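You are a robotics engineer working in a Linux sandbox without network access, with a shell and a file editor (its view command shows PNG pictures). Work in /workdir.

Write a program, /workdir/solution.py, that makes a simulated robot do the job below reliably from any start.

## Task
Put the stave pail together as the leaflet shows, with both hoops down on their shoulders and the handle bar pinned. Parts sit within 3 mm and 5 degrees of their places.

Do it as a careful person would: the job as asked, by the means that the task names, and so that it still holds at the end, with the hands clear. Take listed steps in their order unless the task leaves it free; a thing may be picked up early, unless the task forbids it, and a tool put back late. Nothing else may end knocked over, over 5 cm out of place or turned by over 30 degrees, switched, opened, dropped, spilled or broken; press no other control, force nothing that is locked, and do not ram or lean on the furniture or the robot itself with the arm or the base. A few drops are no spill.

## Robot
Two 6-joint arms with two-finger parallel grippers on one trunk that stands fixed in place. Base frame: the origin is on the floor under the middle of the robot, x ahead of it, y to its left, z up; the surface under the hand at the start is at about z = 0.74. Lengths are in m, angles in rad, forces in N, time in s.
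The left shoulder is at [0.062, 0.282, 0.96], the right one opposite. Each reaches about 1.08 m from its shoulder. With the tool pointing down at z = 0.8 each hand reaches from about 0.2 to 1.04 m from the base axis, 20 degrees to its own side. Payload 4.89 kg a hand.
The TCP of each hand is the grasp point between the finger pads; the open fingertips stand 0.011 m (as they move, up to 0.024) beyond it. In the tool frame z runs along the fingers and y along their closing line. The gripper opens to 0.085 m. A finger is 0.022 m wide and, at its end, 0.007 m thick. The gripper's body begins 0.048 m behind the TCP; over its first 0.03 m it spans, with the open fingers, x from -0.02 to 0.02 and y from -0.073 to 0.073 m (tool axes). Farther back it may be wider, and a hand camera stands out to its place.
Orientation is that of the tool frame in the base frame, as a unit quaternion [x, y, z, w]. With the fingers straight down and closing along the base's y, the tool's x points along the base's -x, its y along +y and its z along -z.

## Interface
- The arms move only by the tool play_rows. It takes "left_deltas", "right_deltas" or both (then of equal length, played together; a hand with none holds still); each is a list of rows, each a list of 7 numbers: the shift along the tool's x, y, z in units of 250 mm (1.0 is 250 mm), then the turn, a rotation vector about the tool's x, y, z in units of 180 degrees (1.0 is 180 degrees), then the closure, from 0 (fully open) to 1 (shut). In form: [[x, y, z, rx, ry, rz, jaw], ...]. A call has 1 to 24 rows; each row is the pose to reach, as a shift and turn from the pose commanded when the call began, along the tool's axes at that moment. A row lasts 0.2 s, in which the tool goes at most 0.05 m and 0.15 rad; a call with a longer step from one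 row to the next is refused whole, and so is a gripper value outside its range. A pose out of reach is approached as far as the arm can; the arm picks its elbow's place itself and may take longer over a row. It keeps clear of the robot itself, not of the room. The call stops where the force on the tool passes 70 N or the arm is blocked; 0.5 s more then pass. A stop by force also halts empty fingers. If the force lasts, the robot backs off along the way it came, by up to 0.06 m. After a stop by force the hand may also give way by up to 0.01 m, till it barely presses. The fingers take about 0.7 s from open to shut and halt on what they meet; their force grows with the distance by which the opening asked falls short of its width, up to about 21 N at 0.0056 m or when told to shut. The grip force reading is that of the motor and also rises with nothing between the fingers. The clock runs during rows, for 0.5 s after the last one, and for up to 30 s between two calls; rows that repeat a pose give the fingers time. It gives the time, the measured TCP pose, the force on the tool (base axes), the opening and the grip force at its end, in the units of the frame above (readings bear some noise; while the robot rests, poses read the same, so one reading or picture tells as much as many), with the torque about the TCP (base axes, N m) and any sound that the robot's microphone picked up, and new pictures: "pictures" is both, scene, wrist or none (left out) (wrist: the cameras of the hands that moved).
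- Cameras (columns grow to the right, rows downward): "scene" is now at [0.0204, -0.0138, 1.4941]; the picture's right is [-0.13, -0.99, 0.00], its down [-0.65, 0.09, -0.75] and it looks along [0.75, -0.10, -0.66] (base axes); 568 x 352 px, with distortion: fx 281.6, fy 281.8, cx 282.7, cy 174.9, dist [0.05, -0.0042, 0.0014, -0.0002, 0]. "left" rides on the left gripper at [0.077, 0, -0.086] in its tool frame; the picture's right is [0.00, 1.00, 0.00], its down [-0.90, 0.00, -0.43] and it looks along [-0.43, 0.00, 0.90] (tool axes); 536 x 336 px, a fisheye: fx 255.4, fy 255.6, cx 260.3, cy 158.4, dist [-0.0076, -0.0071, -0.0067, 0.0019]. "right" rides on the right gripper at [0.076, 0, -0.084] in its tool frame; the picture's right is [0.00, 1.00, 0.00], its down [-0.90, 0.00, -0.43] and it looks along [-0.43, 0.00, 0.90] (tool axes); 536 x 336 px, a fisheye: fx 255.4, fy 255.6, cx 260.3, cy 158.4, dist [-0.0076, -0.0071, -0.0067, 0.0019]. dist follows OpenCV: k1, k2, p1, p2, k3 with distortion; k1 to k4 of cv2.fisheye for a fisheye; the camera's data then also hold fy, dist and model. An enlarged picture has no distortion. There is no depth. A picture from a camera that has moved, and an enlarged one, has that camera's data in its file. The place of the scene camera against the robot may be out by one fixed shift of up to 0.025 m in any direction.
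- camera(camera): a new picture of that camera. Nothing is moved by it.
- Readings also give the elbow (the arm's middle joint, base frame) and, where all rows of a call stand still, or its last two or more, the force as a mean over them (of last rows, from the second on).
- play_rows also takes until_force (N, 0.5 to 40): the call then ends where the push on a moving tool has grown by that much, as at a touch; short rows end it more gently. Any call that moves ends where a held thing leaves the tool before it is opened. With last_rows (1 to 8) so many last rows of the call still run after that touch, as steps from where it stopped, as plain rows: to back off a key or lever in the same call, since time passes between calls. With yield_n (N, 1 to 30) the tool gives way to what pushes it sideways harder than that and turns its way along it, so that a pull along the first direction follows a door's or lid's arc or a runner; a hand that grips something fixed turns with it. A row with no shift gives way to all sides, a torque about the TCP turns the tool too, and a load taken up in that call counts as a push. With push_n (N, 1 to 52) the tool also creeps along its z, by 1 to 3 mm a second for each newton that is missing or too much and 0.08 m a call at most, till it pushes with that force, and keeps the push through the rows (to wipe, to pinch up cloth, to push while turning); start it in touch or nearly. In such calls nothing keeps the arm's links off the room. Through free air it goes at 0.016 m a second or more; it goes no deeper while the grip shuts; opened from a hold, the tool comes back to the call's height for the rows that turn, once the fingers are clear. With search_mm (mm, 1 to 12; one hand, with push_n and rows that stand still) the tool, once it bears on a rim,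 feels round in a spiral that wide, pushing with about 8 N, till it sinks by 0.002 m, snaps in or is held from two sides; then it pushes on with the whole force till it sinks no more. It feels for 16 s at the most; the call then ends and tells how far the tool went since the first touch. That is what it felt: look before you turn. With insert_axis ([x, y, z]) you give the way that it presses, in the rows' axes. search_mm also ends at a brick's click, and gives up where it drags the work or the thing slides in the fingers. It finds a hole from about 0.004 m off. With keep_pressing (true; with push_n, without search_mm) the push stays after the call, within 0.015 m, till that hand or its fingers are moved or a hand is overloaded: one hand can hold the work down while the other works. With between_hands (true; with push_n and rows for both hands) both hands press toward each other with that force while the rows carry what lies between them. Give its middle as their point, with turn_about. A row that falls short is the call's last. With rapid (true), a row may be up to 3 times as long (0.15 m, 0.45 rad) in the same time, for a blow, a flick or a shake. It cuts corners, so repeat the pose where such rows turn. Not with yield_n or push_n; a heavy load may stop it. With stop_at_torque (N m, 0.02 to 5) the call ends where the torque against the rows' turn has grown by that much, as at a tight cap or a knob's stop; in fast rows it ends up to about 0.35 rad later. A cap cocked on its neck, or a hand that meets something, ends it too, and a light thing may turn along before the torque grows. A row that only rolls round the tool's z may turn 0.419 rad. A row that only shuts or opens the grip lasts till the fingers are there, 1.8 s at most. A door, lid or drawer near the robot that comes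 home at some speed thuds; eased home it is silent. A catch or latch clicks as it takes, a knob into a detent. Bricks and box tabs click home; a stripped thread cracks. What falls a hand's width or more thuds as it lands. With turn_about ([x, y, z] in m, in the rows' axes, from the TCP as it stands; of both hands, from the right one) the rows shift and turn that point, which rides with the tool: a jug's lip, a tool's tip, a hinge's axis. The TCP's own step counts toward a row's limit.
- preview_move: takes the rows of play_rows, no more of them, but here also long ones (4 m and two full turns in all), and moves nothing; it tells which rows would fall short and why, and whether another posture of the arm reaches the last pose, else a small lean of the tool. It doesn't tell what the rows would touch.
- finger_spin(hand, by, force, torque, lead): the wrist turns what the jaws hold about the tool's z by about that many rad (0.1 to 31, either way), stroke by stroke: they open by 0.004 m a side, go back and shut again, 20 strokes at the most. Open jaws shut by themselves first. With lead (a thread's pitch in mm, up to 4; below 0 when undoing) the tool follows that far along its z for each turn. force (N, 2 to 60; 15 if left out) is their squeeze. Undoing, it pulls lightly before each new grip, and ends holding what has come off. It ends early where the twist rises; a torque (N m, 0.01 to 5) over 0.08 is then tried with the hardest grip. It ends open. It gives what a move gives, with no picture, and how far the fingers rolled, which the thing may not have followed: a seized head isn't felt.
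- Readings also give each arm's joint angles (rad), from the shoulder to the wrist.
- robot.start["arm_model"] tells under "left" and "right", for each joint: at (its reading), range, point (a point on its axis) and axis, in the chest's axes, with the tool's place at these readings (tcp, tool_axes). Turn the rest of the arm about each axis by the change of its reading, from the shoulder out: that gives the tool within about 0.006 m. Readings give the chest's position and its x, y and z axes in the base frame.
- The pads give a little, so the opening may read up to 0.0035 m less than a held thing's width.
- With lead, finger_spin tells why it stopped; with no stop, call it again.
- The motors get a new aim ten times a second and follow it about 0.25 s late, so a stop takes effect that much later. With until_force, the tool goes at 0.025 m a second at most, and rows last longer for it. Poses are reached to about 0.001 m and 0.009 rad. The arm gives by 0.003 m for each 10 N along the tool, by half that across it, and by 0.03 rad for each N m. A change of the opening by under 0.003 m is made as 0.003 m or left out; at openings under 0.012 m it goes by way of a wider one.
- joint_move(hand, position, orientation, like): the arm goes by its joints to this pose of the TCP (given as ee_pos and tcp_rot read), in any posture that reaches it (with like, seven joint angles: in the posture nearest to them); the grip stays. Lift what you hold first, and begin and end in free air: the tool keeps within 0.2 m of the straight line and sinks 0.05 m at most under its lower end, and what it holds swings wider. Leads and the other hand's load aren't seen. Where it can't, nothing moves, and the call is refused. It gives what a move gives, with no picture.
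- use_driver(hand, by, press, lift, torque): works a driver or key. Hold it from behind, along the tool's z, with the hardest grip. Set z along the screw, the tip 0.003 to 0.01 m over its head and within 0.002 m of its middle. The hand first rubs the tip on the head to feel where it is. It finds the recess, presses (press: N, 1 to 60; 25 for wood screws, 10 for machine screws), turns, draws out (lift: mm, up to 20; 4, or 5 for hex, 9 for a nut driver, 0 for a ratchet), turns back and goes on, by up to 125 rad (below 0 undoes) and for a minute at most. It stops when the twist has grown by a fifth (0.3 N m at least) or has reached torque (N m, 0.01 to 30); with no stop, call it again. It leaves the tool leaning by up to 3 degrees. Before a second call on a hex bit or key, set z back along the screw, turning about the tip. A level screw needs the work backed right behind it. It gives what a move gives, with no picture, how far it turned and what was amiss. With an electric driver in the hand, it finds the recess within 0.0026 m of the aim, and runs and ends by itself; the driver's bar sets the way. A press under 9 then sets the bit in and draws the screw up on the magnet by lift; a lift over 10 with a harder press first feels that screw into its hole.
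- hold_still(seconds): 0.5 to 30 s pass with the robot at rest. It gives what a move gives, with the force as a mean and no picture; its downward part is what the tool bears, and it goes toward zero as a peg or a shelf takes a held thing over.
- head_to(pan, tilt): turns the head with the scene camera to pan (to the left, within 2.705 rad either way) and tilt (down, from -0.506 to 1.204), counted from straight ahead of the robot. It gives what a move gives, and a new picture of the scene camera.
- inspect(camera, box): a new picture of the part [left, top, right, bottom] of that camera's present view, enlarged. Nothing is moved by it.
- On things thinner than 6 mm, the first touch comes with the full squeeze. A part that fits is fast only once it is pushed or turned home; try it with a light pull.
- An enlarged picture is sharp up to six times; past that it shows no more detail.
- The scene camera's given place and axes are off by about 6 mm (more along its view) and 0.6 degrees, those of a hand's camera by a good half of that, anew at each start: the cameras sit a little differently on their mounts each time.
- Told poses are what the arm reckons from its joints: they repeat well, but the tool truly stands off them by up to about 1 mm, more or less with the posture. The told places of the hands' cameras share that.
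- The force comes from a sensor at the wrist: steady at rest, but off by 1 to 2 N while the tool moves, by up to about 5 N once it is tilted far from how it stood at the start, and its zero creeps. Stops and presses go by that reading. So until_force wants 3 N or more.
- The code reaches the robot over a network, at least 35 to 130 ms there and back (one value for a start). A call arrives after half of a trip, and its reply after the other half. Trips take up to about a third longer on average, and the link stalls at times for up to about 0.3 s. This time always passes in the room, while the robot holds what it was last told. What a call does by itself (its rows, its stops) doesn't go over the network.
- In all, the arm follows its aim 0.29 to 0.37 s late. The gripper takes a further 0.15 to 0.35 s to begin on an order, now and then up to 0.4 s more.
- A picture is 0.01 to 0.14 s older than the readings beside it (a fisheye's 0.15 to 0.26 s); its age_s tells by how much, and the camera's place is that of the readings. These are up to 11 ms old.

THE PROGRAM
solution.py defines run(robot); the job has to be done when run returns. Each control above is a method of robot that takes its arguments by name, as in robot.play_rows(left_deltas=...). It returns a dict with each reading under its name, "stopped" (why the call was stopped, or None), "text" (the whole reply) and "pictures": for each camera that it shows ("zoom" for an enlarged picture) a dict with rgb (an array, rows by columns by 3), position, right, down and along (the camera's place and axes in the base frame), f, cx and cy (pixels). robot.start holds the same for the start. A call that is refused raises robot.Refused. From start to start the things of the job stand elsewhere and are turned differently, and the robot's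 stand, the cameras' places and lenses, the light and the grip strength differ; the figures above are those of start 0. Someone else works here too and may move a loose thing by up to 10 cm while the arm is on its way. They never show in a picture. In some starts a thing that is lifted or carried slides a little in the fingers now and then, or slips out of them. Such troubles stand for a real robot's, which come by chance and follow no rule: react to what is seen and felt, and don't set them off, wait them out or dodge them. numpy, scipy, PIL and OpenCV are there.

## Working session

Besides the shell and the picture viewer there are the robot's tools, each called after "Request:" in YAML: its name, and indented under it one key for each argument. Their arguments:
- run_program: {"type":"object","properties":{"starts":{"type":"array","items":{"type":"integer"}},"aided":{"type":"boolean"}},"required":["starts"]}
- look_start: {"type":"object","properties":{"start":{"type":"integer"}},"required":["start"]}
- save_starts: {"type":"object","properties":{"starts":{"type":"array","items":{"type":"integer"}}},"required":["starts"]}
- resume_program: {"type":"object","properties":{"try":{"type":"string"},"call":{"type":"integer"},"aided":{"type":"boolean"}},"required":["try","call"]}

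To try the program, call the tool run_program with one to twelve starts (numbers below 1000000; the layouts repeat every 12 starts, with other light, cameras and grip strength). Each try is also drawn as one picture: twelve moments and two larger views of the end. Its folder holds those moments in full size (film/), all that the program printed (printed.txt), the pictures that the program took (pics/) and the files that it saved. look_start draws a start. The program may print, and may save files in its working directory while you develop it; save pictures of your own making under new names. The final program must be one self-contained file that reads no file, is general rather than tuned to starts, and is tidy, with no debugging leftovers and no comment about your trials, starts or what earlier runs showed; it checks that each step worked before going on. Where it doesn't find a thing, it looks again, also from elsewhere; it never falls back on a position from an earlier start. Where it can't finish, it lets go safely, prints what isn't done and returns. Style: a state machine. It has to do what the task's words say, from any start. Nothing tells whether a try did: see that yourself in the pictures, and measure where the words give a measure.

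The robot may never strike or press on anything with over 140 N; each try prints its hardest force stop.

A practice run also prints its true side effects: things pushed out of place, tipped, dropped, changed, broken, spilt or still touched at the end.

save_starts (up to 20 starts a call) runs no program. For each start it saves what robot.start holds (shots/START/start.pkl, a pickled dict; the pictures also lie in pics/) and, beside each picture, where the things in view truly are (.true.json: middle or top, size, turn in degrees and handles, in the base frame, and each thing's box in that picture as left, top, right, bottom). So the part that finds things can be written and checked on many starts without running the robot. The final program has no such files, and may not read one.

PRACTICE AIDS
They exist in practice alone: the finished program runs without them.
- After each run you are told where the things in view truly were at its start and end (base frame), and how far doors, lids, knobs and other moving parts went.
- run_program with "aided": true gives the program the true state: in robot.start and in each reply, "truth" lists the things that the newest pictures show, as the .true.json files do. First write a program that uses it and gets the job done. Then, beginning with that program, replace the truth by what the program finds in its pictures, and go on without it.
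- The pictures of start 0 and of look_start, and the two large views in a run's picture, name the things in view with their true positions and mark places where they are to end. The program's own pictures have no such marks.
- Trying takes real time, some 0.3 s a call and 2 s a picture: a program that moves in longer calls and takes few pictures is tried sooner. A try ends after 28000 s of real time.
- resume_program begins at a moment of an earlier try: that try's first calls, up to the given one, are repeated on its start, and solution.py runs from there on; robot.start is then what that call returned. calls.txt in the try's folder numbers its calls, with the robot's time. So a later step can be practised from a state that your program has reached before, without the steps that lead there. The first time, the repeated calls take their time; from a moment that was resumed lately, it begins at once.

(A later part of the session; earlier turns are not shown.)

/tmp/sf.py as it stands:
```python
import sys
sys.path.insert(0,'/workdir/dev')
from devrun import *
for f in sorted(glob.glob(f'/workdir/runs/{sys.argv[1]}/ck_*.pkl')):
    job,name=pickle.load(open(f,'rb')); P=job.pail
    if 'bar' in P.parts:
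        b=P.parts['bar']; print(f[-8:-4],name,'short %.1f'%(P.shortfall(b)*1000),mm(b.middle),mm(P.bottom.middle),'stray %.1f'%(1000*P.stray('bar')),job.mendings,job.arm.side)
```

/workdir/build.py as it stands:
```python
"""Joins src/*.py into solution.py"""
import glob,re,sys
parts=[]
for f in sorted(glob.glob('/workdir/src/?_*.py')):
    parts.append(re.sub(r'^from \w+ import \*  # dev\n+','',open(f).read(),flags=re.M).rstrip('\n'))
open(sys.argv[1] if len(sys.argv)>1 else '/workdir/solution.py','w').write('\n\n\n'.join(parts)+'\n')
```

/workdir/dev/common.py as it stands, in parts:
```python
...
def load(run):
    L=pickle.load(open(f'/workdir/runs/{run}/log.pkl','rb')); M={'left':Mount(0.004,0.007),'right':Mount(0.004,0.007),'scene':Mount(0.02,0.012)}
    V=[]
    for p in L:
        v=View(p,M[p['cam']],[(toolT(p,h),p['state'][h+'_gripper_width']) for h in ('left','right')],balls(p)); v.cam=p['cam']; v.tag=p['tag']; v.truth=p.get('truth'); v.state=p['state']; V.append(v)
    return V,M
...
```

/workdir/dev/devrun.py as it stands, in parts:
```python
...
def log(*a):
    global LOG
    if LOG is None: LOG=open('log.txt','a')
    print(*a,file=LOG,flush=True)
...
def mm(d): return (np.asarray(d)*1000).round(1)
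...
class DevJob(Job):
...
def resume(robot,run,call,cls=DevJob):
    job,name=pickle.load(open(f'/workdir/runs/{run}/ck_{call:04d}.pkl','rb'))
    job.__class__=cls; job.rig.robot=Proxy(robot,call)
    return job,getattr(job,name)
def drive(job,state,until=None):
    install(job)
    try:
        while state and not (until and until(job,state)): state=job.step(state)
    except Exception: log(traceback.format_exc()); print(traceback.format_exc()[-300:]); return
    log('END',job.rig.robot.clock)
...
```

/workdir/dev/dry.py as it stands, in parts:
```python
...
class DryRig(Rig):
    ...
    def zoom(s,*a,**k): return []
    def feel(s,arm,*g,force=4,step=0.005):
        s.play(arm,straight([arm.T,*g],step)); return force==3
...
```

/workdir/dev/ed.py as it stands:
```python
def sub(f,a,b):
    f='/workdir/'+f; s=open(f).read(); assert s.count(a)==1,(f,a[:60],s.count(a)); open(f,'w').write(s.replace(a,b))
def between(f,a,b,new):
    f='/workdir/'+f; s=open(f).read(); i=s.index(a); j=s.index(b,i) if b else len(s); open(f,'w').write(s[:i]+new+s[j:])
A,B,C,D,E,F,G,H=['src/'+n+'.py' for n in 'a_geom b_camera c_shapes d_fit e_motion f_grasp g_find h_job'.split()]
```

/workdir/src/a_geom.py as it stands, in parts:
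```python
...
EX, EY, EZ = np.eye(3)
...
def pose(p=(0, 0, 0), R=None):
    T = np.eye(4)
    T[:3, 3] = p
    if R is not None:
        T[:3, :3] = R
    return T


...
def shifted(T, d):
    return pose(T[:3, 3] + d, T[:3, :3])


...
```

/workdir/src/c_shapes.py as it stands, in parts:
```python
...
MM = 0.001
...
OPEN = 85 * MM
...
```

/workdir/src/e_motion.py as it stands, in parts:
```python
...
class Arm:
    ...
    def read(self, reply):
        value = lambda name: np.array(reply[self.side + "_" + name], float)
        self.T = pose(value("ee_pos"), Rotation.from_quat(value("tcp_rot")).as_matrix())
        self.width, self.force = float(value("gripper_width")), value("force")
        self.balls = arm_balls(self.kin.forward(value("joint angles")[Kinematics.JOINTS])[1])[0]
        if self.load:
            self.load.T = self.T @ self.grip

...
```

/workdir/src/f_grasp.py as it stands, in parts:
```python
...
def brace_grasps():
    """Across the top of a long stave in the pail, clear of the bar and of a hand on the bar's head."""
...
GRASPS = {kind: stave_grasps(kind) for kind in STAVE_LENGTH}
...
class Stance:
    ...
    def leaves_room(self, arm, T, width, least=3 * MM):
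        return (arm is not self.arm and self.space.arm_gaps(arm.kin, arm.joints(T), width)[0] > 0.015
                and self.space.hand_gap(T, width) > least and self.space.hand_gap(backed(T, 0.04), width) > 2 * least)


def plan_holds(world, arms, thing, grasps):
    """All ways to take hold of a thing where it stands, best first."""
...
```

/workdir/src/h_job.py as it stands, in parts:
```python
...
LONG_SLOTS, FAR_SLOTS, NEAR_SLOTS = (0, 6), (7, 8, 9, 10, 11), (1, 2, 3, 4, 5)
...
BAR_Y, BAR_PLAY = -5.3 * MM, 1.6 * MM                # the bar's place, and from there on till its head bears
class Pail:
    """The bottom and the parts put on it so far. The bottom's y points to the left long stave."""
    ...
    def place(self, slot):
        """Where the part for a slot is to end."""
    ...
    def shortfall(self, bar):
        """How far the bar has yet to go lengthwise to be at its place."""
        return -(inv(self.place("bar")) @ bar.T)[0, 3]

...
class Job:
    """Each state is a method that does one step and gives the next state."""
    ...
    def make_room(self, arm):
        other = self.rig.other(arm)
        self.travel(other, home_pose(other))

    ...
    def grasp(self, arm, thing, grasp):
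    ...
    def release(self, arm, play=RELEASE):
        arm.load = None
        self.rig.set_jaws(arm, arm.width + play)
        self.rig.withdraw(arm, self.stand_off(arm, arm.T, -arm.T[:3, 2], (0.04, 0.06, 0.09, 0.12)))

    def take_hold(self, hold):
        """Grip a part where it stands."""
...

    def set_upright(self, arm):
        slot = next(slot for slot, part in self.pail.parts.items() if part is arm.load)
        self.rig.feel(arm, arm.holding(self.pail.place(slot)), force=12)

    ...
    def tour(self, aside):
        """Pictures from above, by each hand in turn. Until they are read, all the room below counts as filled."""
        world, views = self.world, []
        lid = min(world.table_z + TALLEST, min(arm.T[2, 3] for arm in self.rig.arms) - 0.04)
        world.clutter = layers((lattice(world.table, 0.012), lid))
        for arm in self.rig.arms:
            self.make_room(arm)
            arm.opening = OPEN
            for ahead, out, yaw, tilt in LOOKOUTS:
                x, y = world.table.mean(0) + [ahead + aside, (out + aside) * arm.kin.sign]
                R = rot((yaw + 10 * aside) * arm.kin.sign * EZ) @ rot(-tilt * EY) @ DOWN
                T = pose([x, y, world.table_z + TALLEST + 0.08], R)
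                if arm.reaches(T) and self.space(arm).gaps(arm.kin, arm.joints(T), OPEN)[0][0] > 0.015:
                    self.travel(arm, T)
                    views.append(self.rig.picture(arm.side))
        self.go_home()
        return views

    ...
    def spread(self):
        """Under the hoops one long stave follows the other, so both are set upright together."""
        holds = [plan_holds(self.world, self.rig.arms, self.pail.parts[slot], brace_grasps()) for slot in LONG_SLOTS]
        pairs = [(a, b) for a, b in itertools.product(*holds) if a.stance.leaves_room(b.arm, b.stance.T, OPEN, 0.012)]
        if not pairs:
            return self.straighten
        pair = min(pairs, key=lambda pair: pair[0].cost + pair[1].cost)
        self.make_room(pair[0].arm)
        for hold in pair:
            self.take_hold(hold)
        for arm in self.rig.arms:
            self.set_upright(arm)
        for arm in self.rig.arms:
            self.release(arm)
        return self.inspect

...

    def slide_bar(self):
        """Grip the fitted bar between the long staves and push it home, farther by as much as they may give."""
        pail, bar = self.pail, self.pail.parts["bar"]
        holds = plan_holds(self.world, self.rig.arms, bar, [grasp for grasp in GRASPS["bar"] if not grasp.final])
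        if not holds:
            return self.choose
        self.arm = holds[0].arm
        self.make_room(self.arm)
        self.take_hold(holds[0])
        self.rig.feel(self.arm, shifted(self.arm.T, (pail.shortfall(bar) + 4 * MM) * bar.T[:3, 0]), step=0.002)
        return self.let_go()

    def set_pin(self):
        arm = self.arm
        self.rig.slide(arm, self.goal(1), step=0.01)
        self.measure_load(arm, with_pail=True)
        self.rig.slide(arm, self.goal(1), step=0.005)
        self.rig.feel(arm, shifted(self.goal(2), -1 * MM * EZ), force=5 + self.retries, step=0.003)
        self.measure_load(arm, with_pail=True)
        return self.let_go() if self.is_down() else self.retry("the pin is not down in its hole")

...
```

Request:
resume_program:
  try: "037_start62"
  call: 462
  aided: true

```text
start 62: the program ran to its end; ended at 659 s after 24 calls; force stops 0; side effects: none; picture: runs/047_start62/film.png
truly, at the start (base frame, m): pail bottom middle [0.681, 0.1, 0.754], turned 79.0 degrees; short stave middle [0.88, -0.048, 0.8], turned 72.0 degrees; short stave middle [0.668, -0.039, 0.8], turned 42.0 degrees; short stave middle [0.781, -0.312, 0.8], turned -37.0 degrees; long stave middle [0.77, -0.092, 0.838], turned -171.0 degrees; short stave middle [0.618, -0.125, 0.8], turned 30.0 degrees; short stave middle [0.591, -0.051, 0.8], turned 25.0 degrees; short stave middle [0.834, 0.007, 0.8], turned 7.0 degrees; short stave middle [0.845, 0.095, 0.8], turned -36.0 degrees; short stave middle [0.882, 0.305, 0.8], turned 38.0 degrees; long stave middle [0.891, 0.396, 0.746], turned -23.0 degrees; short stave middle [0.873, 0.458, 0.8], turned -50.0 degrees; short stave middle [0.82, 0.294, 0.809], turned -85.0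 degrees; wide hoop middle [0.58, 0.383, 0.752], turned -59.0 degrees; narrow hoop middle [0.588, -0.267, 0.747], turned 167.0 degrees; handle bar middle [0.531, 0.149, 0.747], turned -89.0 degrees
truly, at the end (base frame, m): pail bottom middle [0.681, 0.1, 0.754], turned 79.0 degrees; short stave middle [0.628, 0.148, 0.814], turned -131.0 degrees; short stave middle [0.611, 0.114, 0.814], turned -101.0 degrees; short stave middle [0.659, 0.169, 0.814], turned -162.0 degrees; long stave middle [0.696, 0.171, 0.843], turned 168.0 degrees; short stave middle [0.613, 0.077, 0.814], turned -71.0 degrees; short stave middle [0.735, 0.052, 0.814], turned 48.0 degrees; short stave middle [0.752, 0.085, 0.814], turned 78.0 degrees; short stave middle [0.749, 0.122, 0.814], turned 108.0 degrees; short stave middle [0.704, 0.032, 0.814], turned 19.0 degrees; long stave middle [0.667, 0.03, 0.843], turned -11.0 degrees; short stave middle [0.634, 0.046, 0.814], turned -41.0 degrees; short stave middle [0.73, 0.154, 0.814], turned 139.0 degrees; wide hoop middle [0.681, 0.1, 0.808], turned -25.0 degrees; narrow hoop middle [0.682, 0.1, 0.85], turned -174.0 degrees; handle bar middle [0.682, 0.101, 0.909], turned -102.0 degrees
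   ~~~~~~~~^^^^^^^
  File "/workdir/dev/devrun.py", line 74, in step
    pickle.dump((s,state.__name__),open(f'ck_{r.n:04d}.pkl','wb'))
    ~~~~~~~~~~~^^^^^^^^^^^^^^^^^^^^^^^^^^^^^^^^^^^^^^^^^^^^^^^^^^^
_pickle.PicklingError: Can't pickle <class '<run_path>.J'>: import of module '<run_path>' failed

   ~~~~~~~~^^^^^^^
  File "/workdir/dev/devrun.py", line 74, in step
    pickle.dump((s,state.__name__),open(f'ck_{r.n:04d}.pkl','wb'))
    ~~~~~~~~~~~^^^^^^^^^^^^^^^^^^^^^^^^^^^^^^^^^^^^^^^^^^^^^^^^^^^
_pickle.PicklingError: Can't pickle <class '<run_path>.J'>: import of module '<run_path>' failed

   ~~~~~~~~^^^^^^^
  File "/workdir/dev/devrun.py", line 74, in step
    pickle.dump((s,state.__name__),open(f'ck_{r.n:04d}.pkl','wb'))
    ~~~~~~~~~~~^^^^^^^^^^^^^^^^^^^^^^^^^^^^^^^^^^^^^^^^^^^^^^^^^^^
_pickle.PicklingError: Can't pickle <class '<run_path>.J'>: import of module '<run_path>' failed
```

```bash
cd /workdir && python build.py; R=$(ls -d runs/04[7-9]_start62 | tail -1); cut -c1-260 $R/log.txt | grep -v "adj \|stray"; python /tmp/sf.py $(basename $R)
```

```text
Traceback (most recent call last):
  File "/workdir/dev/devrun.py", line 95, in drive
    while state and not (until and until(job,state)): state=job.step(state)
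                                                            ~~~~~~~~^^^^^^^
  File "/workdir/dev/devrun.py", line 74, in step
    pickle.dump((s,state.__name__),open(f'ck_{r.n:04d}.pkl','wb'))
    ~~~~~~~~~~~^^^^^^^^^^^^^^^^^^^^^^^^^^^^^^^^^^^^^^^^^^^^^^^^^^^
_pickle.PicklingError: Can't pickle <class '<run_path>.J'>: import of module '<run_path>' failed

   closed 470 14.1 [-0.7 -0.1 -0.2]
   HELD [('pail', [0.681, 0.1, 0.754], 0), ('long', [0.696, 0.171, 0.843], 1), ('long', [0.667, 0.03, 0.843], 0), ('narr', [0.682, 0.1, 0.85], 0), ('hand', [0.682, 0.101, 0.91], 0)] [-0.7, -0.1, 0.3]
SPOILT 0.007
Traceback (most recent call last):
  File "/workdir/dev/devrun.py", line 95, in drive
    while state and not (until and until(job,state)): state=job.step(state)
                                                            ~~~~~~~~^^^^^^^
  File "/workdir/dev/devrun.py", line 74, in step
    pickle.dump((s,state.__name__),open(f'ck_{r.n:04d}.pkl','wb'))
    ~~~~~~~~~~~^^^^^^^^^^^^^^^^^^^^^^^^^^^^^^^^^^^^^^^^^^^^^^^^^^^
_pickle.PicklingError: Can't pickle <class '<run_path>.J'>: import of module '<run_path>' failed

   closed 482 14.1 [-0.6 -0.1  0.7]
   HELD [('pail', [0.681, 0.1, 0.754], 0), ('long', [0.696, 0.171, 0.843], 0), ('long', [0.667, 0.03, 0.843], 0), ('narr', [0.682, 0.1, 0.85], 0), ('hand', [0.682, 0.101, 0.91], 0)] [-0.6, 0.0, 0.7]
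SPOILT 0.0065
Traceback (most recent call last):
  File "/workdir/dev/devrun.py", line 95, in drive
    while state and not (until and until(job,state)): state=job.step(state)
                                                            ~~~~~~~~^^^^^^^
  File "/workdir/dev/devrun.py", line 74, in step
    pickle.dump((s,state.__name__),open(f'ck_{r.n:04d}.pkl','wb'))
    ~~~~~~~~~~~^^^^^^^^^^^^^^^^^^^^^^^^^^^^^^^^^^^^^^^^^^^^^^^^^^^
_pickle.PicklingError: Can't pickle <class '<run_path>.J'>: import of module '<run_path>' failed
Traceback (most recent call last):
  File "/tmp/sf.py", line 5, in <module>
    job,name=pickle.load(open(f,'rb')); P=job.pail
             ~~~~~~~~~~~^^^^^^^^^^^^^^
EOFError: Ran out of input
```

```bash
cd /workdir && cat > solution.py <<'E'
import sys
sys.path.insert(0,'/workdir/dev')
from devrun import *
def spoil(job,by):
    job.slot='bar'; keep=Pail.shortfall
    Pail.shortfall=lambda s,bar: keep(s,bar)-by-0.004
    job.slide_bar(); Pail.shortfall=keep
    bar=job.pail.parts['bar']; bar.T=bar.T@pose(by*EX)
    log('SPOILT',by)
def let_go(s,*a):
    if s.slot=='bar':
        s.rig.zoom('scene',s.pail.points)
        log('   HELD',[(t['name'][:4],t['centre'],t['tilt']) for t in s.rig.robot.truth if t['name'] in('long stave','pail bottom','handle bar','narrow hoop')], s.rig.robot.last[s.arm.side+'_force'])
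    return Job.let_go(s,*a)
DevJob.let_go=let_go
def run(robot):
    job,state=resume(robot,'037_start62',462)
    drive(job,state,lambda j,s:s==j.choose)
    spoil(job,0.007)
    drive(job,job.inspect,lambda j,s:s==j.finish)
    spoil(job,0.0065)
    drive(job,job.inspect)
E
cp solution.py dev/spoilbar.py
```

```text
(no output)
```

Request:
resume_program:
  try: "037_start62"
  call: 462
  aided: true

```text
start 62: the program ran to its end; ended at 790 s after 141 calls; force stops 0; side effects: none; picture: runs/048_start62/film.png
truly, at the start (base frame, m): pail bottom middle [0.681, 0.1, 0.754], turned 79.0 degrees; short stave middle [0.88, -0.048, 0.8], turned 72.0 degrees; short stave middle [0.668, -0.039, 0.8], turned 42.0 degrees; short stave middle [0.781, -0.312, 0.8], turned -37.0 degrees; long stave middle [0.77, -0.092, 0.838], turned -171.0 degrees; short stave middle [0.618, -0.125, 0.8], turned 30.0 degrees; short stave middle [0.591, -0.051, 0.8], turned 25.0 degrees; short stave middle [0.834, 0.007, 0.8], turned 7.0 degrees; short stave middle [0.845, 0.095, 0.8], turned -36.0 degrees; short stave middle [0.882, 0.305, 0.8], turned 38.0 degrees; long stave middle [0.891, 0.396, 0.746], turned -23.0 degrees; short stave middle [0.873, 0.458, 0.8], turned -50.0 degrees; short stave middle [0.82, 0.294, 0.809], turned -85.0 degrees; wide hoop middle [0.58, 0.383, 0.752], turned -59.0 degrees; narrow hoop middle [0.588, -0.267, 0.747], turned 167.0 degrees; handle bar middle [0.531, 0.149, 0.747], turned -89.0 degrees
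truly, at the end (base frame, m): pail bottom middle [0.681, 0.1, 0.754], turned 79.0 degrees; short stave middle [0.628, 0.147, 0.814], turned -132.0 degrees; short stave middle [0.611, 0.114, 0.814], turned -102.0 degrees; short stave middle [0.659, 0.168, 0.814], turned -161.0 degrees; long stave middle [0.696, 0.17, 0.843], turned 169.0 degrees; short stave middle [0.613, 0.077, 0.814], turned -72.0 degrees; short stave middle [0.735, 0.052, 0.814], turned 48.0 degrees; short stave middle [0.752, 0.085, 0.814], turned 79.0 degrees; short stave middle [0.75, 0.122, 0.814], turned 109.0 degrees; short stave middle [0.705, 0.031, 0.814], turned 18.0 degrees; long stave middle [0.668, 0.029, 0.843], turned -12.0 degrees; short stave middle [0.634, 0.046, 0.814], turned -41.0 degrees; short stave middle [0.73, 0.153, 0.814], turned 139.0 degrees; wide hoop middle [0.682, 0.099, 0.808], turned -24.0 degrees; narrow hoop middle [0.682, 0.1, 0.849], turned -173.0 degrees; handle bar middle [0.681, 0.096, 0.909], turned -102.0 degrees
The pail is together.
```

```bash
cd /workdir && python build.py; R=$(ls -d runs/04[7-9]_start62 | tail -1); cut -c1-260 $R/log.txt | grep -v "adj \|stray"; python /tmp/sf.py $(basename $R)
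```

```text
[462] t=0 cpu=0 inspect 
   truth [('pail', [0.681, 0.1, 0.754], 0), ('long', [0.696, 0.17, 0.843], 0), ('long', [0.667, 0.029, 0.843], 1), ('wide', [0.681, 0.1, 0.808], 0), ('narr', [0.681, 0.1, 0.85], 0), ('hand', [0.68, 0.094, 0.909], 0)]
END 0
   closed 473 14.1 [-0.6  0.1  0.2]
   HELD [('pail', [0.681, 0.1, 0.754], 0), ('long', [0.696, 0.171, 0.843], 1), ('long', [0.668, 0.03, 0.843], 0), ('narr', [0.682, 0.1, 0.85], 0), ('hand', [0.683, 0.1, 0.91], 0)] [-1.0, -0.6, -0.2]
SPOILT 0.007
[477] t=647 cpu=4 inspect 
   truth [('pail', [0.681, 0.1, 0.754], 0), ('long', [0.696, 0.171, 0.843], 1), ('long', [0.667, 0.03, 0.843], 0), ('wide', [0.681, 0.1, 0.808], 0), ('narr', [0.682, 0.1, 0.85], 0), ('hand', [0.682, 0.1, 0.909], 0)]
[480] t=647 cpu=5 slide_bar 
   closed 488 14.1 [-1.  -0.2  0.3]
   HELD [('pail', [0.681, 0.1, 0.754], 0), ('long', [0.696, 0.168, 0.843], 1), ('long', [0.667, 0.027, 0.843], 2), ('narr', [0.682, 0.098, 0.85], 0), ('hand', [0.681, 0.09, 0.91], 0)] [-0.7, 0.6, -0.1]
[492] t=662 cpu=7 inspect 
   truth [('pail', [0.681, 0.1, 0.754], 0), ('long', [0.696, 0.171, 0.843], 1), ('long', [0.667, 0.03, 0.843], 0), ('wide', [0.682, 0.1, 0.808], 0), ('narr', [0.682, 0.1, 0.85], 0), ('hand', [0.681, 0.095, 0.909], 0)]
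[495] t=662 cpu=8 straighten slot 7
   closed 503 9.9 [ 1.  -0.2  0.3]
[506] t=682 cpu=10 inspect 
   truth [('pail', [0.681, 0.1, 0.754], 0), ('long', [0.696, 0.171, 0.843], 0), ('long', [0.667, 0.03, 0.843], 0), ('wide', [0.682, 0.1, 0.808], 0), ('narr', [0.683, 0.1, 0.85], 0), ('hand', [0.681, 0.094, 0.909], 0)]
[509] t=682 cpu=11 choose 
[509] t=682 cpu=12 pick right pin [ 0.555 -0.13   0.747] final=True cost=0.8 along=[-0.91 -0.   -0.42] closing=[-0. -1. -0.] z=50 open=34 park=False
   closed 517 13.6 [-1.5  1.   0.5]
[521] t=699 cpu=13 carry 
[527] t=708 cpu=14 set_pin slot pin
   down True [   -0.8    -0.6     0.1   -16.7    -4.3 -1833.9]
[538] t=718 cpu=15 inspect 
   truth [('pail', [0.681, 0.1, 0.754], 0), ('long', [0.696, 0.17, 0.843], 0), ('long', [0.667, 0.029, 0.843], 0), ('wide', [0.682, 0.1, 0.808], 0), ('narr', [0.682, 0.1, 0.85], 0), ('hand', [0.681, 0.094, 0.909], 0)]
[541] t=718 cpu=16 choose 
END 717.7
   closed 549 14.1 [-0.9  0.2  0.5]
   HELD [('pail', [0.681, 0.1, 0.754], 0), ('long', [0.697, 0.172, 0.843], 1), ('long', [0.668, 0.031, 0.843], 1), ('narr', [0.683, 0.101, 0.85], 0), ('hand', [0.683, 0.1, 0.91], 1)] [-0.4, -0.3, -0.4]
SPOILT 0.0065
[553] t=736 cpu=18 inspect 
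   truth [('pail', [0.681, 0.1, 0.754], 0), ('long', [0.696, 0.17, 0.843], 0), ('long', [0.667, 0.029, 0.843], 0), ('wide', [0.683, 0.1, 0.808], 0), ('narr', [0.682, 0.099, 0.85], 0), ('hand', [0.682, 0.097, 0.909], 0)]
[556] t=736 cpu=20 slide_bar 
   closed 564 14.1 [-0.9 -0.1  0.1]
   HELD [('pail', [0.681, 0.1, 0.754], 0), ('long', [0.696, 0.166, 0.843], 3), ('long', [0.667, 0.025, 0.843], 3), ('narr', [0.682, 0.096, 0.85], 0), ('hand', [0.681, 0.09, 0.91], 0)] [-0.1, 1.3, 2.1]
[568] t=751 cpu=22 inspect 
   truth [('pail', [0.681, 0.1, 0.754], 0), ('long', [0.696, 0.17, 0.843], 0), ('long', [0.667, 0.029, 0.843], 0), ('wide', [0.682, 0.099, 0.808], 0), ('narr', [0.682, 0.099, 0.85], 0), ('hand', [0.682, 0.097, 0.909], 0)]
[571] t=751 cpu=23 slide_bar 
   closed 579 14.1 [-0.8 -0.1 -0.1]
   HELD [('pail', [0.681, 0.1, 0.754], 0), ('long', [0.696, 0.166, 0.843], 2), ('long', [0.667, 0.025, 0.843], 3), ('narr', [0.682, 0.096, 0.85], 0), ('hand', [0.681, 0.09, 0.91], 0)] [-0.5, 1.2, 2.3]
[583] t=767 cpu=25 inspect 
   truth [('pail', [0.681, 0.1, 0.754], 0), ('long', [0.696, 0.17, 0.843], 0), ('long', [0.668, 0.03, 0.843], 0), ('wide', [0.682, 0.099, 0.808], 0), ('narr', [0.682, 0.1, 0.849], 0), ('hand', [0.682, 0.097, 0.909], 0)]
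[586] t=767 cpu=27 slide_bar 
   closed 594 14.1 [-0.8  0.3  0.3]
   HELD [('pail', [0.681, 0.1, 0.754], 0), ('long', [0.696, 0.166, 0.843], 2), ('long', [0.667, 0.025, 0.843], 3), ('narr', [0.682, 0.096, 0.85], 0), ('hand', [0.681, 0.09, 0.91], 3)] [0.2, 1.6, 0.0]
[598] t=782 cpu=29 inspect 
   truth [('pail', [0.681, 0.1, 0.754], 0), ('long', [0.696, 0.17, 0.843], 0), ('long', [0.668, 0.029, 0.843], 0), ('wide', [0.682, 0.099, 0.808], 0), ('narr', [0.682, 0.1, 0.849], 0), ('hand', [0.681, 0.096, 0.909], 0)]
[601] t=782 cpu=31 choose 
[601] t=782 cpu=31 finish 
END 789.5
0462 inspect short -1.5 [680.7  93.2 911.2] [682.1  99.8 753.9] stray 1.5 0 left
0477 inspect short -0.4 [681.6  95.1 910.4] [682.6 100.7 753.9] stray 0.8 0 right
0480 slide_bar short 5.8 [683.2 101.  909.9] [682.8 100.5 753.9] stray 5.9 1 right
0492 inspect short -4.2 [681.1  91.1 910. ] [682.9 100.4 753.9] stray 4.4 1 right
0495 straighten short 0.9 [682.6  95.8 910. ] [683.2 100.2 753.9] stray 1.4 2 right
0506 inspect short 0.5 [682.9  95.1 909.5] [683.3 100.  753.9] stray 1.7 2 left
0509 pick short 0.3 [682.3  95.4 909.3] [682.9 100.4 753.9] stray 1.8 2 left
0521 carry short 0.3 [682.3  95.4 909.3] [682.9 100.4 753.9] stray 1.8 2 right
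0527 set_pin short 0.0 [682.2  95.  909.3] [682.7 100.3 753.9] stray 1.8 2 right
0538 inspect short 0.1 [683.2  94.5 909.3] [682.9  99.9 754. ] stray 2.2 2 right
0541 choose short -0.2 [681.6  94.8 910.2] [683. 100. 754.] stray 0.9 2 right
0553 inspect short 0.2 [681.9  95.2 910.3] [683.  100.2 754. ] stray 0.8 2 right
0556 slide_bar short 2.8 [683.   97.5 909.7] [683.  100.1 754. ] stray 3.1 3 right
0568 inspect short -4.2 [681.2  90.8 910.2] [682.8 100.2 754. ] stray 4.3 3 right
0571 slide_bar short 3.3 [683.4  98.5 909.5] [683.1 100.7 753.9] stray 3.7 4 right
0583 inspect short -3.6 [681.9  91.5 910.6] [682.9 100.4 753.9] stray 3.7 4 right
0586 slide_bar short 2.9 [683.3  97.9 909.8] [683.3 100.3 753.9] stray 3.2 5 right
0598 inspect short -3.5 [681.   91.8 910.2] [682.8 100.5 753.9] stray 3.6 5 right
0601 finish short 1.6 [681.8  96.8 910. ] [682.4 100.4 753.9] stray 1.9 5 right
```

```bash
cd /workdir && sed -n 223,236p src/f_grasp.py && cat > /tmp/e.py <<'E'
import sys; sys.path.insert(0,'/workdir/dev')
from ed import *
s=open(H).read()
a=s.index('    def slide_bar(self):'); b=s.index('    def set_pin(self):')
s=s[:a]+'''    def slide_bar(self):
        """Push a bar home that has slid back. The staves would lean along with it, so the left one is braced."""
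        bar = self.pail.parts["bar"]
        hands = self.take_both((self.pail.parts[0], brace_grasps()), (bar, GRASPS["bar"]))
        if not hands:
            return self.choose
        helper, arm = hands
        self.set_upright(helper)
        shift = (self.pail.shortfall(bar) + BAR_PLAY) * bar.T[:3, 0]
        self.rig.feel(arm, shifted(arm.T, shift), force=6, step=1.2 * MM)
        self.release(arm)
        self.release(helper)
        return self.inspect

'''+s[b:]
a=s.index('        holds = [plan_holds(self.world, self.rig.arms, self.pail.parts[slot], brace_grasps())'); b=s.index('        for arm in self.rig.arms:\n            self.set_upright(arm)')
s=s[:a]+'''        if not self.take_both(*[(self.pail.parts[slot], brace_grasps()) for slot in LONG_SLOTS]):
            return self.straighten
'''+s[b:]
open(H,'w').write(s)
sub(H,'''    def set_upright(self, arm):
''','''    def take_both(self, *wanted):
        """Grip two parts, each given with its grasps. Gives the hands in that order, or none if there is no way."""
        holds = [plan_holds(self.world, self.rig.arms, part, grasps) for part, grasps in wanted]
        pairs = sorted(itertools.product(*holds), key=lambda pair: pair[0].cost + pair[1].cost)
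        for first, second in pairs:
            if first.stance.leaves_room(second.arm, second.stance.T, second.opening + 0.02, 0.012):
                self.make_room(first.arm)
                self.take_hold(first)
                self.take_hold(second)
                return [first.arm, second.arm]
        return []

    def set_upright(self, arm):
''')
E
python /tmp/e.py; cat > /tmp/t.py <<'E'
import sys
sys.path.insert(0,'/workdir/dev')
from devrun import *
for f in sorted(glob.glob('/workdir/runs/03[237]_start*'))+['/workdir/runs/048_start62']:
    cks=sorted(glob.glob(f+'/ck_*.pkl'))
    if not cks: continue
    job,name=pickle.load(open(cks[-1],'rb')); P=job.pail
    if not P or 'bar' not in P.parts: continue
    t=time.time(); out=[]
    P.parts['bar'].T=P.parts['bar'].T@pose(-0.005*EX)
    if 'pin' in P.parts: P.parts['pin'].T=P.place('pin')
    holds=[plan_holds(job.world,job.rig.arms,p,g) for p,g in ((P.parts[0],brace_grasps()),(P.parts['bar'],GRASPS['bar']))]
    pairs=sorted(itertools.product(*holds),key=lambda p:p[0].cost+p[1].cost)
    for w in (lambda h:OPEN,lambda h:h.opening+0.02):
      for a,b in pairs:
        if a.stance.leaves_room(b.arm,b.stance.T,w(b),0.012): out.append((a.arm.side,a.grasp.T[:3,2].round(2),b.grasp.T[:3,2].round(2),mm(b.grasp.T[:3,3]))); break
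      else: out.append(None)
    print(f[-11:],[len(h) for h in holds],out,round(time.time()-t,1))
E
python /tmp/t.py
```

```text
class Stance:
    """An arm imagined at a pose."""

    def __init__(self, arm, T, width):
        self.arm, self.T, self.width = arm, T, width
        self.balls = arm_balls(arm.kin.forward(arm.joints(T))[1])[0]
        self.space = Space(World(), beside=self)

    def leaves_room(self, arm, T, width, least=3 * MM):
        return (arm is not self.arm and self.space.arm_gaps(arm.kin, arm.joints(T), width)[0] > 0.015
                and self.space.hand_gap(T, width) > least and self.space.hand_gap(backed(T, 0.04), width) > 2 * least)


def plan_holds(world, arms, thing, grasps):
032_start37 [13, 32] [('left', array([ 0.  , -0.5 , -0.87]), array([ 0.,  0., -1.]), array([ 0.,  0., 20.])), ('left', array([ 0.  , -0.5 , -0.87]), array([ 0.,  0., -1.]), array([ 0.,  0., 20.]))] 0.7
032_start40 [15, 32] [('left', array([ 0.  , -0.5 , -0.87]), array([ 0.,  0., -1.]), array([ 0.,  0., 20.])), ('left', array([ 0.  , -0.5 , -0.87]), array([ 0.,  0., -1.]), array([ 0.,  0., 20.]))] 0.8
032_start43 [15, 32] [('right', array([ 0.  ,  0.34, -0.94]), array([0.5 , 0.  , 0.87]), array([-107.1,    0. ,  -21.3])), ('right', array([ 0.  ,  0.34, -0.94]), array([0.5 , 0.  , 0.87]), array([-107.1,    0. ,  -21.3]))] 0.7
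033_start45 [16, 34] [('left', array([ 0.  , -0.34, -0.94]), array([-0.5 ,  0.  ,  0.87]), array([ 12.2,   0. , -22.2])), ('left', array([ 0.  , -0.34, -0.94]), array([-0.5 ,  0.  ,  0.87]), array([ 12.2,   0. , -22.2]))] 0.8
033_start47 [16, 38] [('right', array([ 0.  ,  0.71, -0.71]), array([0.34, 0.  , 0.94]), array([-104.1,    0. ,  -21.3])), ('right', array([ 0.  ,  0.71, -0.71]), array([0.34, 0.  , 0.94]), array([-104.1,    0. ,  -21.3]))] 0.8
033_start48 [18, 48] [('right', array([ 0.  ,  0.71, -0.71]), array([ 0.34,  0.  , -0.94]), array([-104.1,    0. ,   21.3])), ('right', array([ 0.  ,  0.71, -0.71]), array([ 0.34,  0.  , -0.94]), array([-104.1,    0. ,   21.3]))] 0.9
033_start54 [18, 50] [('left', array([ 0.  , -0.5 , -0.87]), array([ 0.,  0., -1.]), array([ 0.,  0., 20.])), ('left', array([ 0.  , -0.5 , -0.87]), array([ 0.,  0., -1.]), array([ 0.,  0., 20.]))] 0.9
037_start56 [16, 42] [('left', array([ 0.  , -0.34, -0.94]), array([ 0.,  0., -1.]), array([30.,  0., 20.])), ('left', array([ 0.  , -0.34, -0.94]), array([ 0.,  0., -1.]), array([30.,  0., 20.]))] 0.8
037_start60 [18, 48] [('right', array([ 0.  ,  0.71, -0.71]), array([ 0.34,  0.  , -0.94]), array([-104.1,    0. ,   21.3])), ('right', array([ 0.  ,  0.71, -0.71]), array([ 0.34,  0.  , -0.94]), array([-104.1,    0. ,   21.3]))] 0.9
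037_start62 [16, 38] [('left', array([ 0.  , -0.5 , -0.87]), array([ 0.,  0., -1.]), array([ 0.,  0., 20.])), ('left', array([ 0.  , -0.5 , -0.87]), array([ 0.,  0., -1.]), array([ 0.,  0., 20.]))] 0.8
037_start66 [18, 50] [('left', array([ 0.  , -0.5 , -0.87]), array([ 0.,  0., -1.]), array([ 0.,  0., 20.])), ('left', array([ 0.  , -0.5 , -0.87]), array([ 0.,  0., -1.]), array([ 0.,  0., 20.]))] 1.0
048_start62 [16, 38] [('right', array([ 0.  ,  0.71, -0.71]), array([ 0.34,  0.  , -0.94]), array([-104.1,    0. ,   21.3])), ('right', array([ 0.  ,  0.71, -0.71]), array([ 0.34,  0.  , -0.94]), array([-104.1,    0. ,   21.3]))] 0.7
```

```bash
cd /workdir && cat > /tmp/e.py <<'E'
import sys; sys.path.insert(0,'/workdir/dev')
from ed import *
sub(H,"second.opening + 0.02, 0.012","OPEN, 0.012")
sub(H,'''        bar = self.pail.parts["bar"]
        hands = self.take_both((self.pail.parts[0], brace_grasps()), (bar, GRASPS["bar"]))
''','''        bar, midway = self.pail.parts["bar"], [grasp for grasp in GRASPS["bar"] if not grasp.final]
        hands = self.take_both((self.pail.parts[0], brace_grasps()), (bar, midway))
''')
E
python /tmp/e.py; sed -i "s/GRASPS\['bar'\])/[g for g in GRASPS['bar'] if not g.final])/; s/(lambda h:OPEN,lambda h:h.opening+0.02)/(lambda h:OPEN,)/" /tmp/t.py; python /tmp/t.py; cat > solution.py <<'E'
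import sys
sys.path.insert(0,'/workdir/dev')
from devrun import *
def spoil(job,by):
    keep=Pail.shortfall
    Pail.shortfall=lambda s,bar: keep(s,bar)-by-BAR_PLAY
    job.slide_bar(); Pail.shortfall=keep
    bar=job.pail.parts['bar']; bar.T=bar.T@pose(by*EX)
    log('SPOILT',by)
def run(robot):
    job,state=resume(robot,'037_start62',462)
    drive(job,state,lambda j,s:s==j.choose)
    spoil(job,0.008)
    drive(job,job.inspect,lambda j,s:s==j.finish)
    spoil(job,0.0045)
    drive(job,job.inspect)
E
cp solution.py dev/spoilbar.py
```

```text
032_start37 [13, 24] [('left', array([ 0.  , -0.5 , -0.87]), array([ 0.,  0., -1.]), array([ 0.,  0., 20.]))] 0.4
032_start40 [15, 24] [('left', array([ 0.  , -0.5 , -0.87]), array([ 0.,  0., -1.]), array([ 0.,  0., 20.]))] 0.5
032_start43 [15, 24] [('left', array([ 0.  , -0.34, -0.94]), array([0., 0., 1.]), array([ 30.,   0., -20.]))] 0.5
033_start45 [16, 26] [('left', array([ 0.  , -0.34, -0.94]), array([-0.5 ,  0.  ,  0.87]), array([ 12.2,   0. , -22.2]))] 0.5
033_start47 [16, 30] [('left', array([ 0.  , -0.34, -0.94]), array([0., 0., 1.]), array([ 30.,   0., -20.]))] 0.5
033_start48 [18, 36] [('left', array([ 0.  , -0.34, -0.94]), array([ 0.,  0., -1.]), array([30.,  0., 20.]))] 0.6
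033_start54 [18, 36] [('left', array([ 0.  , -0.5 , -0.87]), array([ 0.,  0., -1.]), array([ 0.,  0., 20.]))] 0.5
037_start56 [16, 32] [('left', array([ 0.  , -0.34, -0.94]), array([ 0.,  0., -1.]), array([30.,  0., 20.]))] 0.5
037_start60 [18, 36] [('left', array([ 0.  , -0.34, -0.94]), array([ 0.,  0., -1.]), array([30.,  0., 20.]))] 0.6
037_start62 [16, 30] [('left', array([ 0.  , -0.5 , -0.87]), array([ 0.,  0., -1.]), array([ 0.,  0., 20.]))] 0.5
037_start66 [18, 36] [('left', array([ 0.  , -0.5 , -0.87]), array([ 0.,  0., -1.]), array([ 0.,  0., 20.]))] 0.6
048_start62 [16, 30] [('left', array([ 0.  , -0.34, -0.94]), array([ 0.,  0., -1.]), array([30.,  0., 20.]))] 0.6
```

Request:
resume_program:
  try: "037_start62"
  call: 462
  aided: true

```text
start 62: the program ran to its end; ended at 823 s after 134 calls; force stops 0; side effects: none; picture: runs/049_start62/film.png
truly, at the start (base frame, m): pail bottom middle [0.681, 0.1, 0.754], turned 79.0 degrees; short stave middle [0.88, -0.048, 0.8], turned 72.0 degrees; short stave middle [0.668, -0.039, 0.8], turned 42.0 degrees; short stave middle [0.781, -0.312, 0.8], turned -37.0 degrees; long stave middle [0.77, -0.092, 0.838], turned -171.0 degrees; short stave middle [0.618, -0.125, 0.8], turned 30.0 degrees; short stave middle [0.591, -0.051, 0.8], turned 25.0 degrees; short stave middle [0.834, 0.007, 0.8], turned 7.0 degrees; short stave middle [0.845, 0.095, 0.8], turned -36.0 degrees; short stave middle [0.882, 0.305, 0.8], turned 38.0 degrees; long stave middle [0.891, 0.396, 0.746], turned -23.0 degrees; short stave middle [0.873, 0.458, 0.8], turned -50.0 degrees; short stave middle [0.82, 0.294, 0.809], turned -85.0 degrees; wide hoop middle [0.58, 0.383, 0.752], turned -59.0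 degrees; narrow hoop middle [0.588, -0.267, 0.747], turned 167.0 degrees; handle bar middle [0.531, 0.149, 0.747], turned -89.0 degrees
truly, at the end (base frame, m): pail bottom middle [0.682, 0.1, 0.754], turned 79.0 degrees; short stave middle [0.628, 0.148, 0.814], turned -131.0 degrees; short stave middle [0.611, 0.114, 0.814], turned -101.0 degrees; short stave middle [0.659, 0.169, 0.814], turned -162.0 degrees; long stave middle [0.697, 0.171, 0.843], turned 167.0 degrees; short stave middle [0.614, 0.077, 0.814], turned -72.0 degrees; short stave middle [0.736, 0.052, 0.814], turned 48.0 degrees; short stave middle [0.752, 0.085, 0.814], turned 78.0 degrees; short stave middle [0.75, 0.122, 0.814], turned 108.0 degrees; short stave middle [0.705, 0.031, 0.814], turned 18.0 degrees; long stave middle [0.668, 0.028, 0.843], turned -11.0 degrees; short stave middle [0.634, 0.046, 0.814], turned -41.0 degrees; short stave middle [0.73, 0.154, 0.814], turned 138.0 degrees; wide hoop middle [0.682, 0.1, 0.808], turned -25.0 degrees; narrow hoop middle [0.682, 0.1, 0.85], turned -174.0 degrees; handle bar middle [0.682, 0.094, 0.909], turned -102.0 degrees
The pail is together.
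```

```bash
cd /workdir && python build.py; R=$(ls -d runs/0[45]?_start62 | tail -1); cut -c1-260 $R/log.txt | grep -v "adj \|stray"; python /tmp/sf.py $(basename $R)
```

```text
[462] t=0 cpu=0 inspect 
   truth [('pail', [0.681, 0.1, 0.754], 0), ('long', [0.696, 0.17, 0.843], 0), ('long', [0.667, 0.029, 0.843], 1), ('wide', [0.681, 0.1, 0.808], 0), ('narr', [0.681, 0.1, 0.85], 0), ('hand', [0.68, 0.094, 0.909], 0)]
END 0
   closed 480 14.1 [-0.8 -0.1 -0.2]
SPOILT 0.008
[486] t=663 cpu=5 inspect 
   truth [('pail', [0.681, 0.1, 0.754], 0), ('long', [0.697, 0.171, 0.843], 0), ('long', [0.668, 0.029, 0.843], 0), ('wide', [0.682, 0.1, 0.808], 0), ('narr', [0.682, 0.1, 0.85], 0), ('hand', [0.683, 0.101, 0.909], 0)]
[489] t=663 cpu=7 slide_bar 
   closed 504 14.1 [-0.7  0.3 -0.4]
[510] t=699 cpu=11 inspect 
   truth [('pail', [0.681, 0.1, 0.754], 0), ('long', [0.698, 0.171, 0.843], 0), ('long', [0.668, 0.029, 0.843], 0), ('wide', [0.683, 0.1, 0.808], 0), ('narr', [0.683, 0.1, 0.85], 0), ('hand', [0.682, 0.095, 0.909], 0)]
[513] t=699 cpu=13 choose 
[513] t=699 cpu=13 pick right pin [ 0.555 -0.13   0.747] final=True cost=0.8 along=[-0.91 -0.   -0.42] closing=[-0. -1. -0.] z=50 open=34 park=False
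   closed 522 14.1 [-0.8  0.7 -0.4]
[526] t=721 cpu=14 carry 
[532] t=731 cpu=15 set_pin slot pin
   stop 538 stopped in row 12 (right hand): touch; the commanded pose now lies on the row's line, as f r [-0.4  3.4 -1.2] [ 0.6617 -0.0071  0.9397]
   down True [    0.1     0.      1.1    13.7    11.  -1569.5]
[543] t=741 cpu=16 inspect 
   truth [('pail', [0.681, 0.1, 0.754], 0), ('long', [0.698, 0.171, 0.843], 0), ('long', [0.668, 0.029, 0.843], 0), ('wide', [0.683, 0.1, 0.808], 0), ('narr', [0.683, 0.1, 0.849], 0), ('hand', [0.682, 0.094, 0.909], 0)]
[546] t=741 cpu=18 choose 
END 741.0
   closed 561 14.1 [-0.5 -0.1  0.2]
SPOILT 0.0045
[567] t=778 cpu=22 inspect 
   truth [('pail', [0.681, 0.1, 0.754], 0), ('long', [0.697, 0.17, 0.843], 0), ('long', [0.668, 0.029, 0.843], 0), ('wide', [0.682, 0.1, 0.808], 0), ('narr', [0.682, 0.1, 0.849], 0), ('hand', [0.682, 0.099, 0.909], 0)]
[570] t=778 cpu=24 slide_bar 
   closed 585 14.1 [-0.3  0.   0. ]
[591] t=812 cpu=28 inspect 
   truth [('pail', [0.682, 0.1, 0.754], 0), ('long', [0.697, 0.171, 0.843], 0), ('long', [0.668, 0.028, 0.843], 1), ('wide', [0.682, 0.1, 0.808], 0), ('narr', [0.682, 0.1, 0.85], 0), ('hand', [0.682, 0.094, 0.909], 0)]
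[594] t=812 cpu=30 choose 
[594] t=812 cpu=30 finish 
END 822.5
0462 inspect short -1.5 [680.7  93.2 911.2] [682.1  99.8 753.9] stray 1.5 0 left
0486 inspect short -0.6 [682.2  94.  910.1] [682.6 100.  753.9] stray 1.4 0 left
0489 slide_bar short 6.9 [683.6 101.6 909.2] [682.1 100.2 753.9] stray 7.2 1 left
0510 inspect short -0.3 [682.1  94.  909.2] [682.5  99.6 753.9] stray 1.9 1 left
0513 pick short 0.5 [682.7  94.4 909.4] [682.6  99.3 753.9] stray 2.1 1 left
0526 carry short 0.5 [682.7  94.4 909.4] [682.6  99.3 753.9] stray 2.1 1 right
0532 set_pin short 0.4 [682.7  95.2 909.4] [682.5 100.2 753.9] stray 2.1 1 right
0543 inspect short 0.1 [683.4  94.3 909.4] [682.5  99.8 754. ] stray 2.6 1 right
0546 choose short 0.1 [682.9  95.2 910.1] [683.2 100.4 754. ] stray 1.2 1 right
0567 inspect short 0.2 [682.   94.8 910.9] [682.4  99.9 754. ] stray 0.7 1 right
0570 slide_bar short 4.7 [682.5  99.4 909.3] [682.  100.1 754. ] stray 5.0 2 right
0591 inspect short -0.5 [682.   93.8 910.1] [682.6  99.6 754. ] stray 1.2 2 right
0594 finish short 0.4 [682.3  94.7 909.7] [682.6  99.7 754. ] stray 1.5 2 right
```

```bash
cd /workdir && python build.py && cp solution.py dev/built_050.py && awk 'length>120' solution.py | wc -l; python -m pyflakes solution.py 2>&1 | head; grep -n "open(\|pickle\|truth\|# dev\|/workdir" solution.py | head; wc -l solution.py; diff dev/built_043.py solution.py
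```

```text
0
python3.13: No module named pyflakes
2943 solution.py
2170c2170
< BAR_Y = STAVE_RADII[2] + 0.8 * MM + BAR_NECK
---
> BAR_Y, BAR_PLAY = -5.3 * MM, 1.6 * MM                # the bar's place, and from there on till its head bears
2263a2264,2267
>     def shortfall(self, bar):
>         """How far the bar has yet to go lengthwise to be at its place."""
>         return -(inv(self.place("bar")) @ bar.T)[0, 3]
> 
2290,2291c2294,2295
<             travel = BAR_END - BAR_Y + STAVE_RADII[2]
<             ends = [T, T @ turned(math.pi * EX)]
---
>             travel = BAR_END - BAR_Y + BAR_PLAY + STAVE_RADII[2]
>             ends = [T @ pose(BAR_PLAY * EX, rot(roll * EX)) for roll in (0, math.pi)]
2309c2313
< ASTRAY, ASKEW = 2.0 * MM, 3.0 * MM
---
> ASTRAY, SLID, ASKEW = 2.0 * MM, 2.5 * MM, 3.0 * MM
2421a2426,2437
>     def take_both(self, *wanted):
>         """Grip two parts, each given with its grasps. Gives the hands in that order, or none if there is no way."""
>         holds = [plan_holds(self.world, self.rig.arms, part, grasps) for part, grasps in wanted]
>         pairs = sorted(itertools.product(*holds), key=lambda pair: pair[0].cost + pair[1].cost)
>         for first, second in pairs:
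>             if first.stance.leaves_room(second.arm, second.stance.T, OPEN, 0.012):
>                 self.make_room(first.arm)
>                 self.take_hold(first)
>                 self.take_hold(second)
>                 return [first.arm, second.arm]
>         return []
> 
2538a2555,2557
>         if "pin" in pail.parts:
>             pin = pail.parts["pin"]
>             pin.T = shifted(pin.T, (pail.place("pin") - pin.T)[:3, 3] * [1, 1, 0])
2573a2593,2606
>     def mending(self):
>         """The state that puts right a fitted part which is off its place, or None."""
>         pail = self.pail
>         self.slot = max(pail.staves, key=pail.stray, default=None)
>         if pail.staves and pail.stray(self.slot) > (ASTRAY if pail.between_steps else ASKEW):
>             return self.spread if self.slot in LONG_SLOTS and pail.hoops else self.straighten
>         self.slot = max(pail.hoops, key=pail.stray, default=None)
>         if pail.hoops and pail.stray(self.slot) > ASKEW:
>             return self.press_hoop
>         self.slot = "bar"
>         if "bar" in pail.parts and pail.shortfall(pail.parts["bar"]) > SLID:
>             return self.slide_bar
>         return None
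> 
2761,2770c2794,2796
<         self.slot = max(pail.staves, key=pail.stray, default=None)
<         allowed = ASTRAY if pail.between_steps else ASKEW
<         if pail.staves and pail.stray(self.slot) > allowed and self.mendings < MENDINGS:
<             self.mendings += 1
<             return self.spread if self.slot in LONG_SLOTS and pail.hoops else self.straighten
<         self.slot = max(pail.hoops, key=pail.stray, default=None)
<         if pail.hoops and pail.stray(self.slot) > ASKEW and self.mendings < MENDINGS:
<             self.mendings += 1
<             return self.press_hoop
<         return self.choose
---
>         state = self.mendings < MENDINGS and self.mending()
>         self.mendings += bool(state)
>         return state or self.choose
2785,2787c2811
<         holds = [plan_holds(self.world, self.rig.arms, self.pail.parts[slot], brace_grasps()) for slot in LONG_SLOTS]
<         pairs = [(a, b) for a, b in itertools.product(*holds) if a.stance.leaves_room(b.arm, b.stance.T, OPEN, 0.012)]
<         if not pairs:
---
>         if not self.take_both(*[(self.pail.parts[slot], brace_grasps()) for slot in LONG_SLOTS]):
2789,2792d2812
<         pair = min(pairs, key=lambda pair: pair[0].cost + pair[1].cost)
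<         self.make_room(pair[0].arm)
<         for hold in pair:
<             self.take_hold(hold)
2851c2871
<             if (inv(self.pail.place("bar")) @ bar.T)[0, 3] > -1.5 * MM:
---
>             if self.pail.shortfall(bar) < 0.5 * MM:
2856a2877,2890
> 
>     def slide_bar(self):
>         """Push a bar home that has slid back. The staves would lean along with it, so the left one is braced."""
>         bar, midway = self.pail.parts["bar"], [grasp for grasp in GRASPS["bar"] if not grasp.final]
>         hands = self.take_both((self.pail.parts[0], brace_grasps()), (bar, midway))
>         if not hands:
>             return self.choose
>         helper, arm = hands
>         self.set_upright(helper)
>         shift = (self.pail.shortfall(bar) + BAR_PLAY) * bar.T[:3, 0]
>         self.rig.feel(arm, shifted(arm.T, shift), force=6, step=1.2 * MM)
>         self.release(arm)
>         self.release(helper)
>         return self.inspect
```

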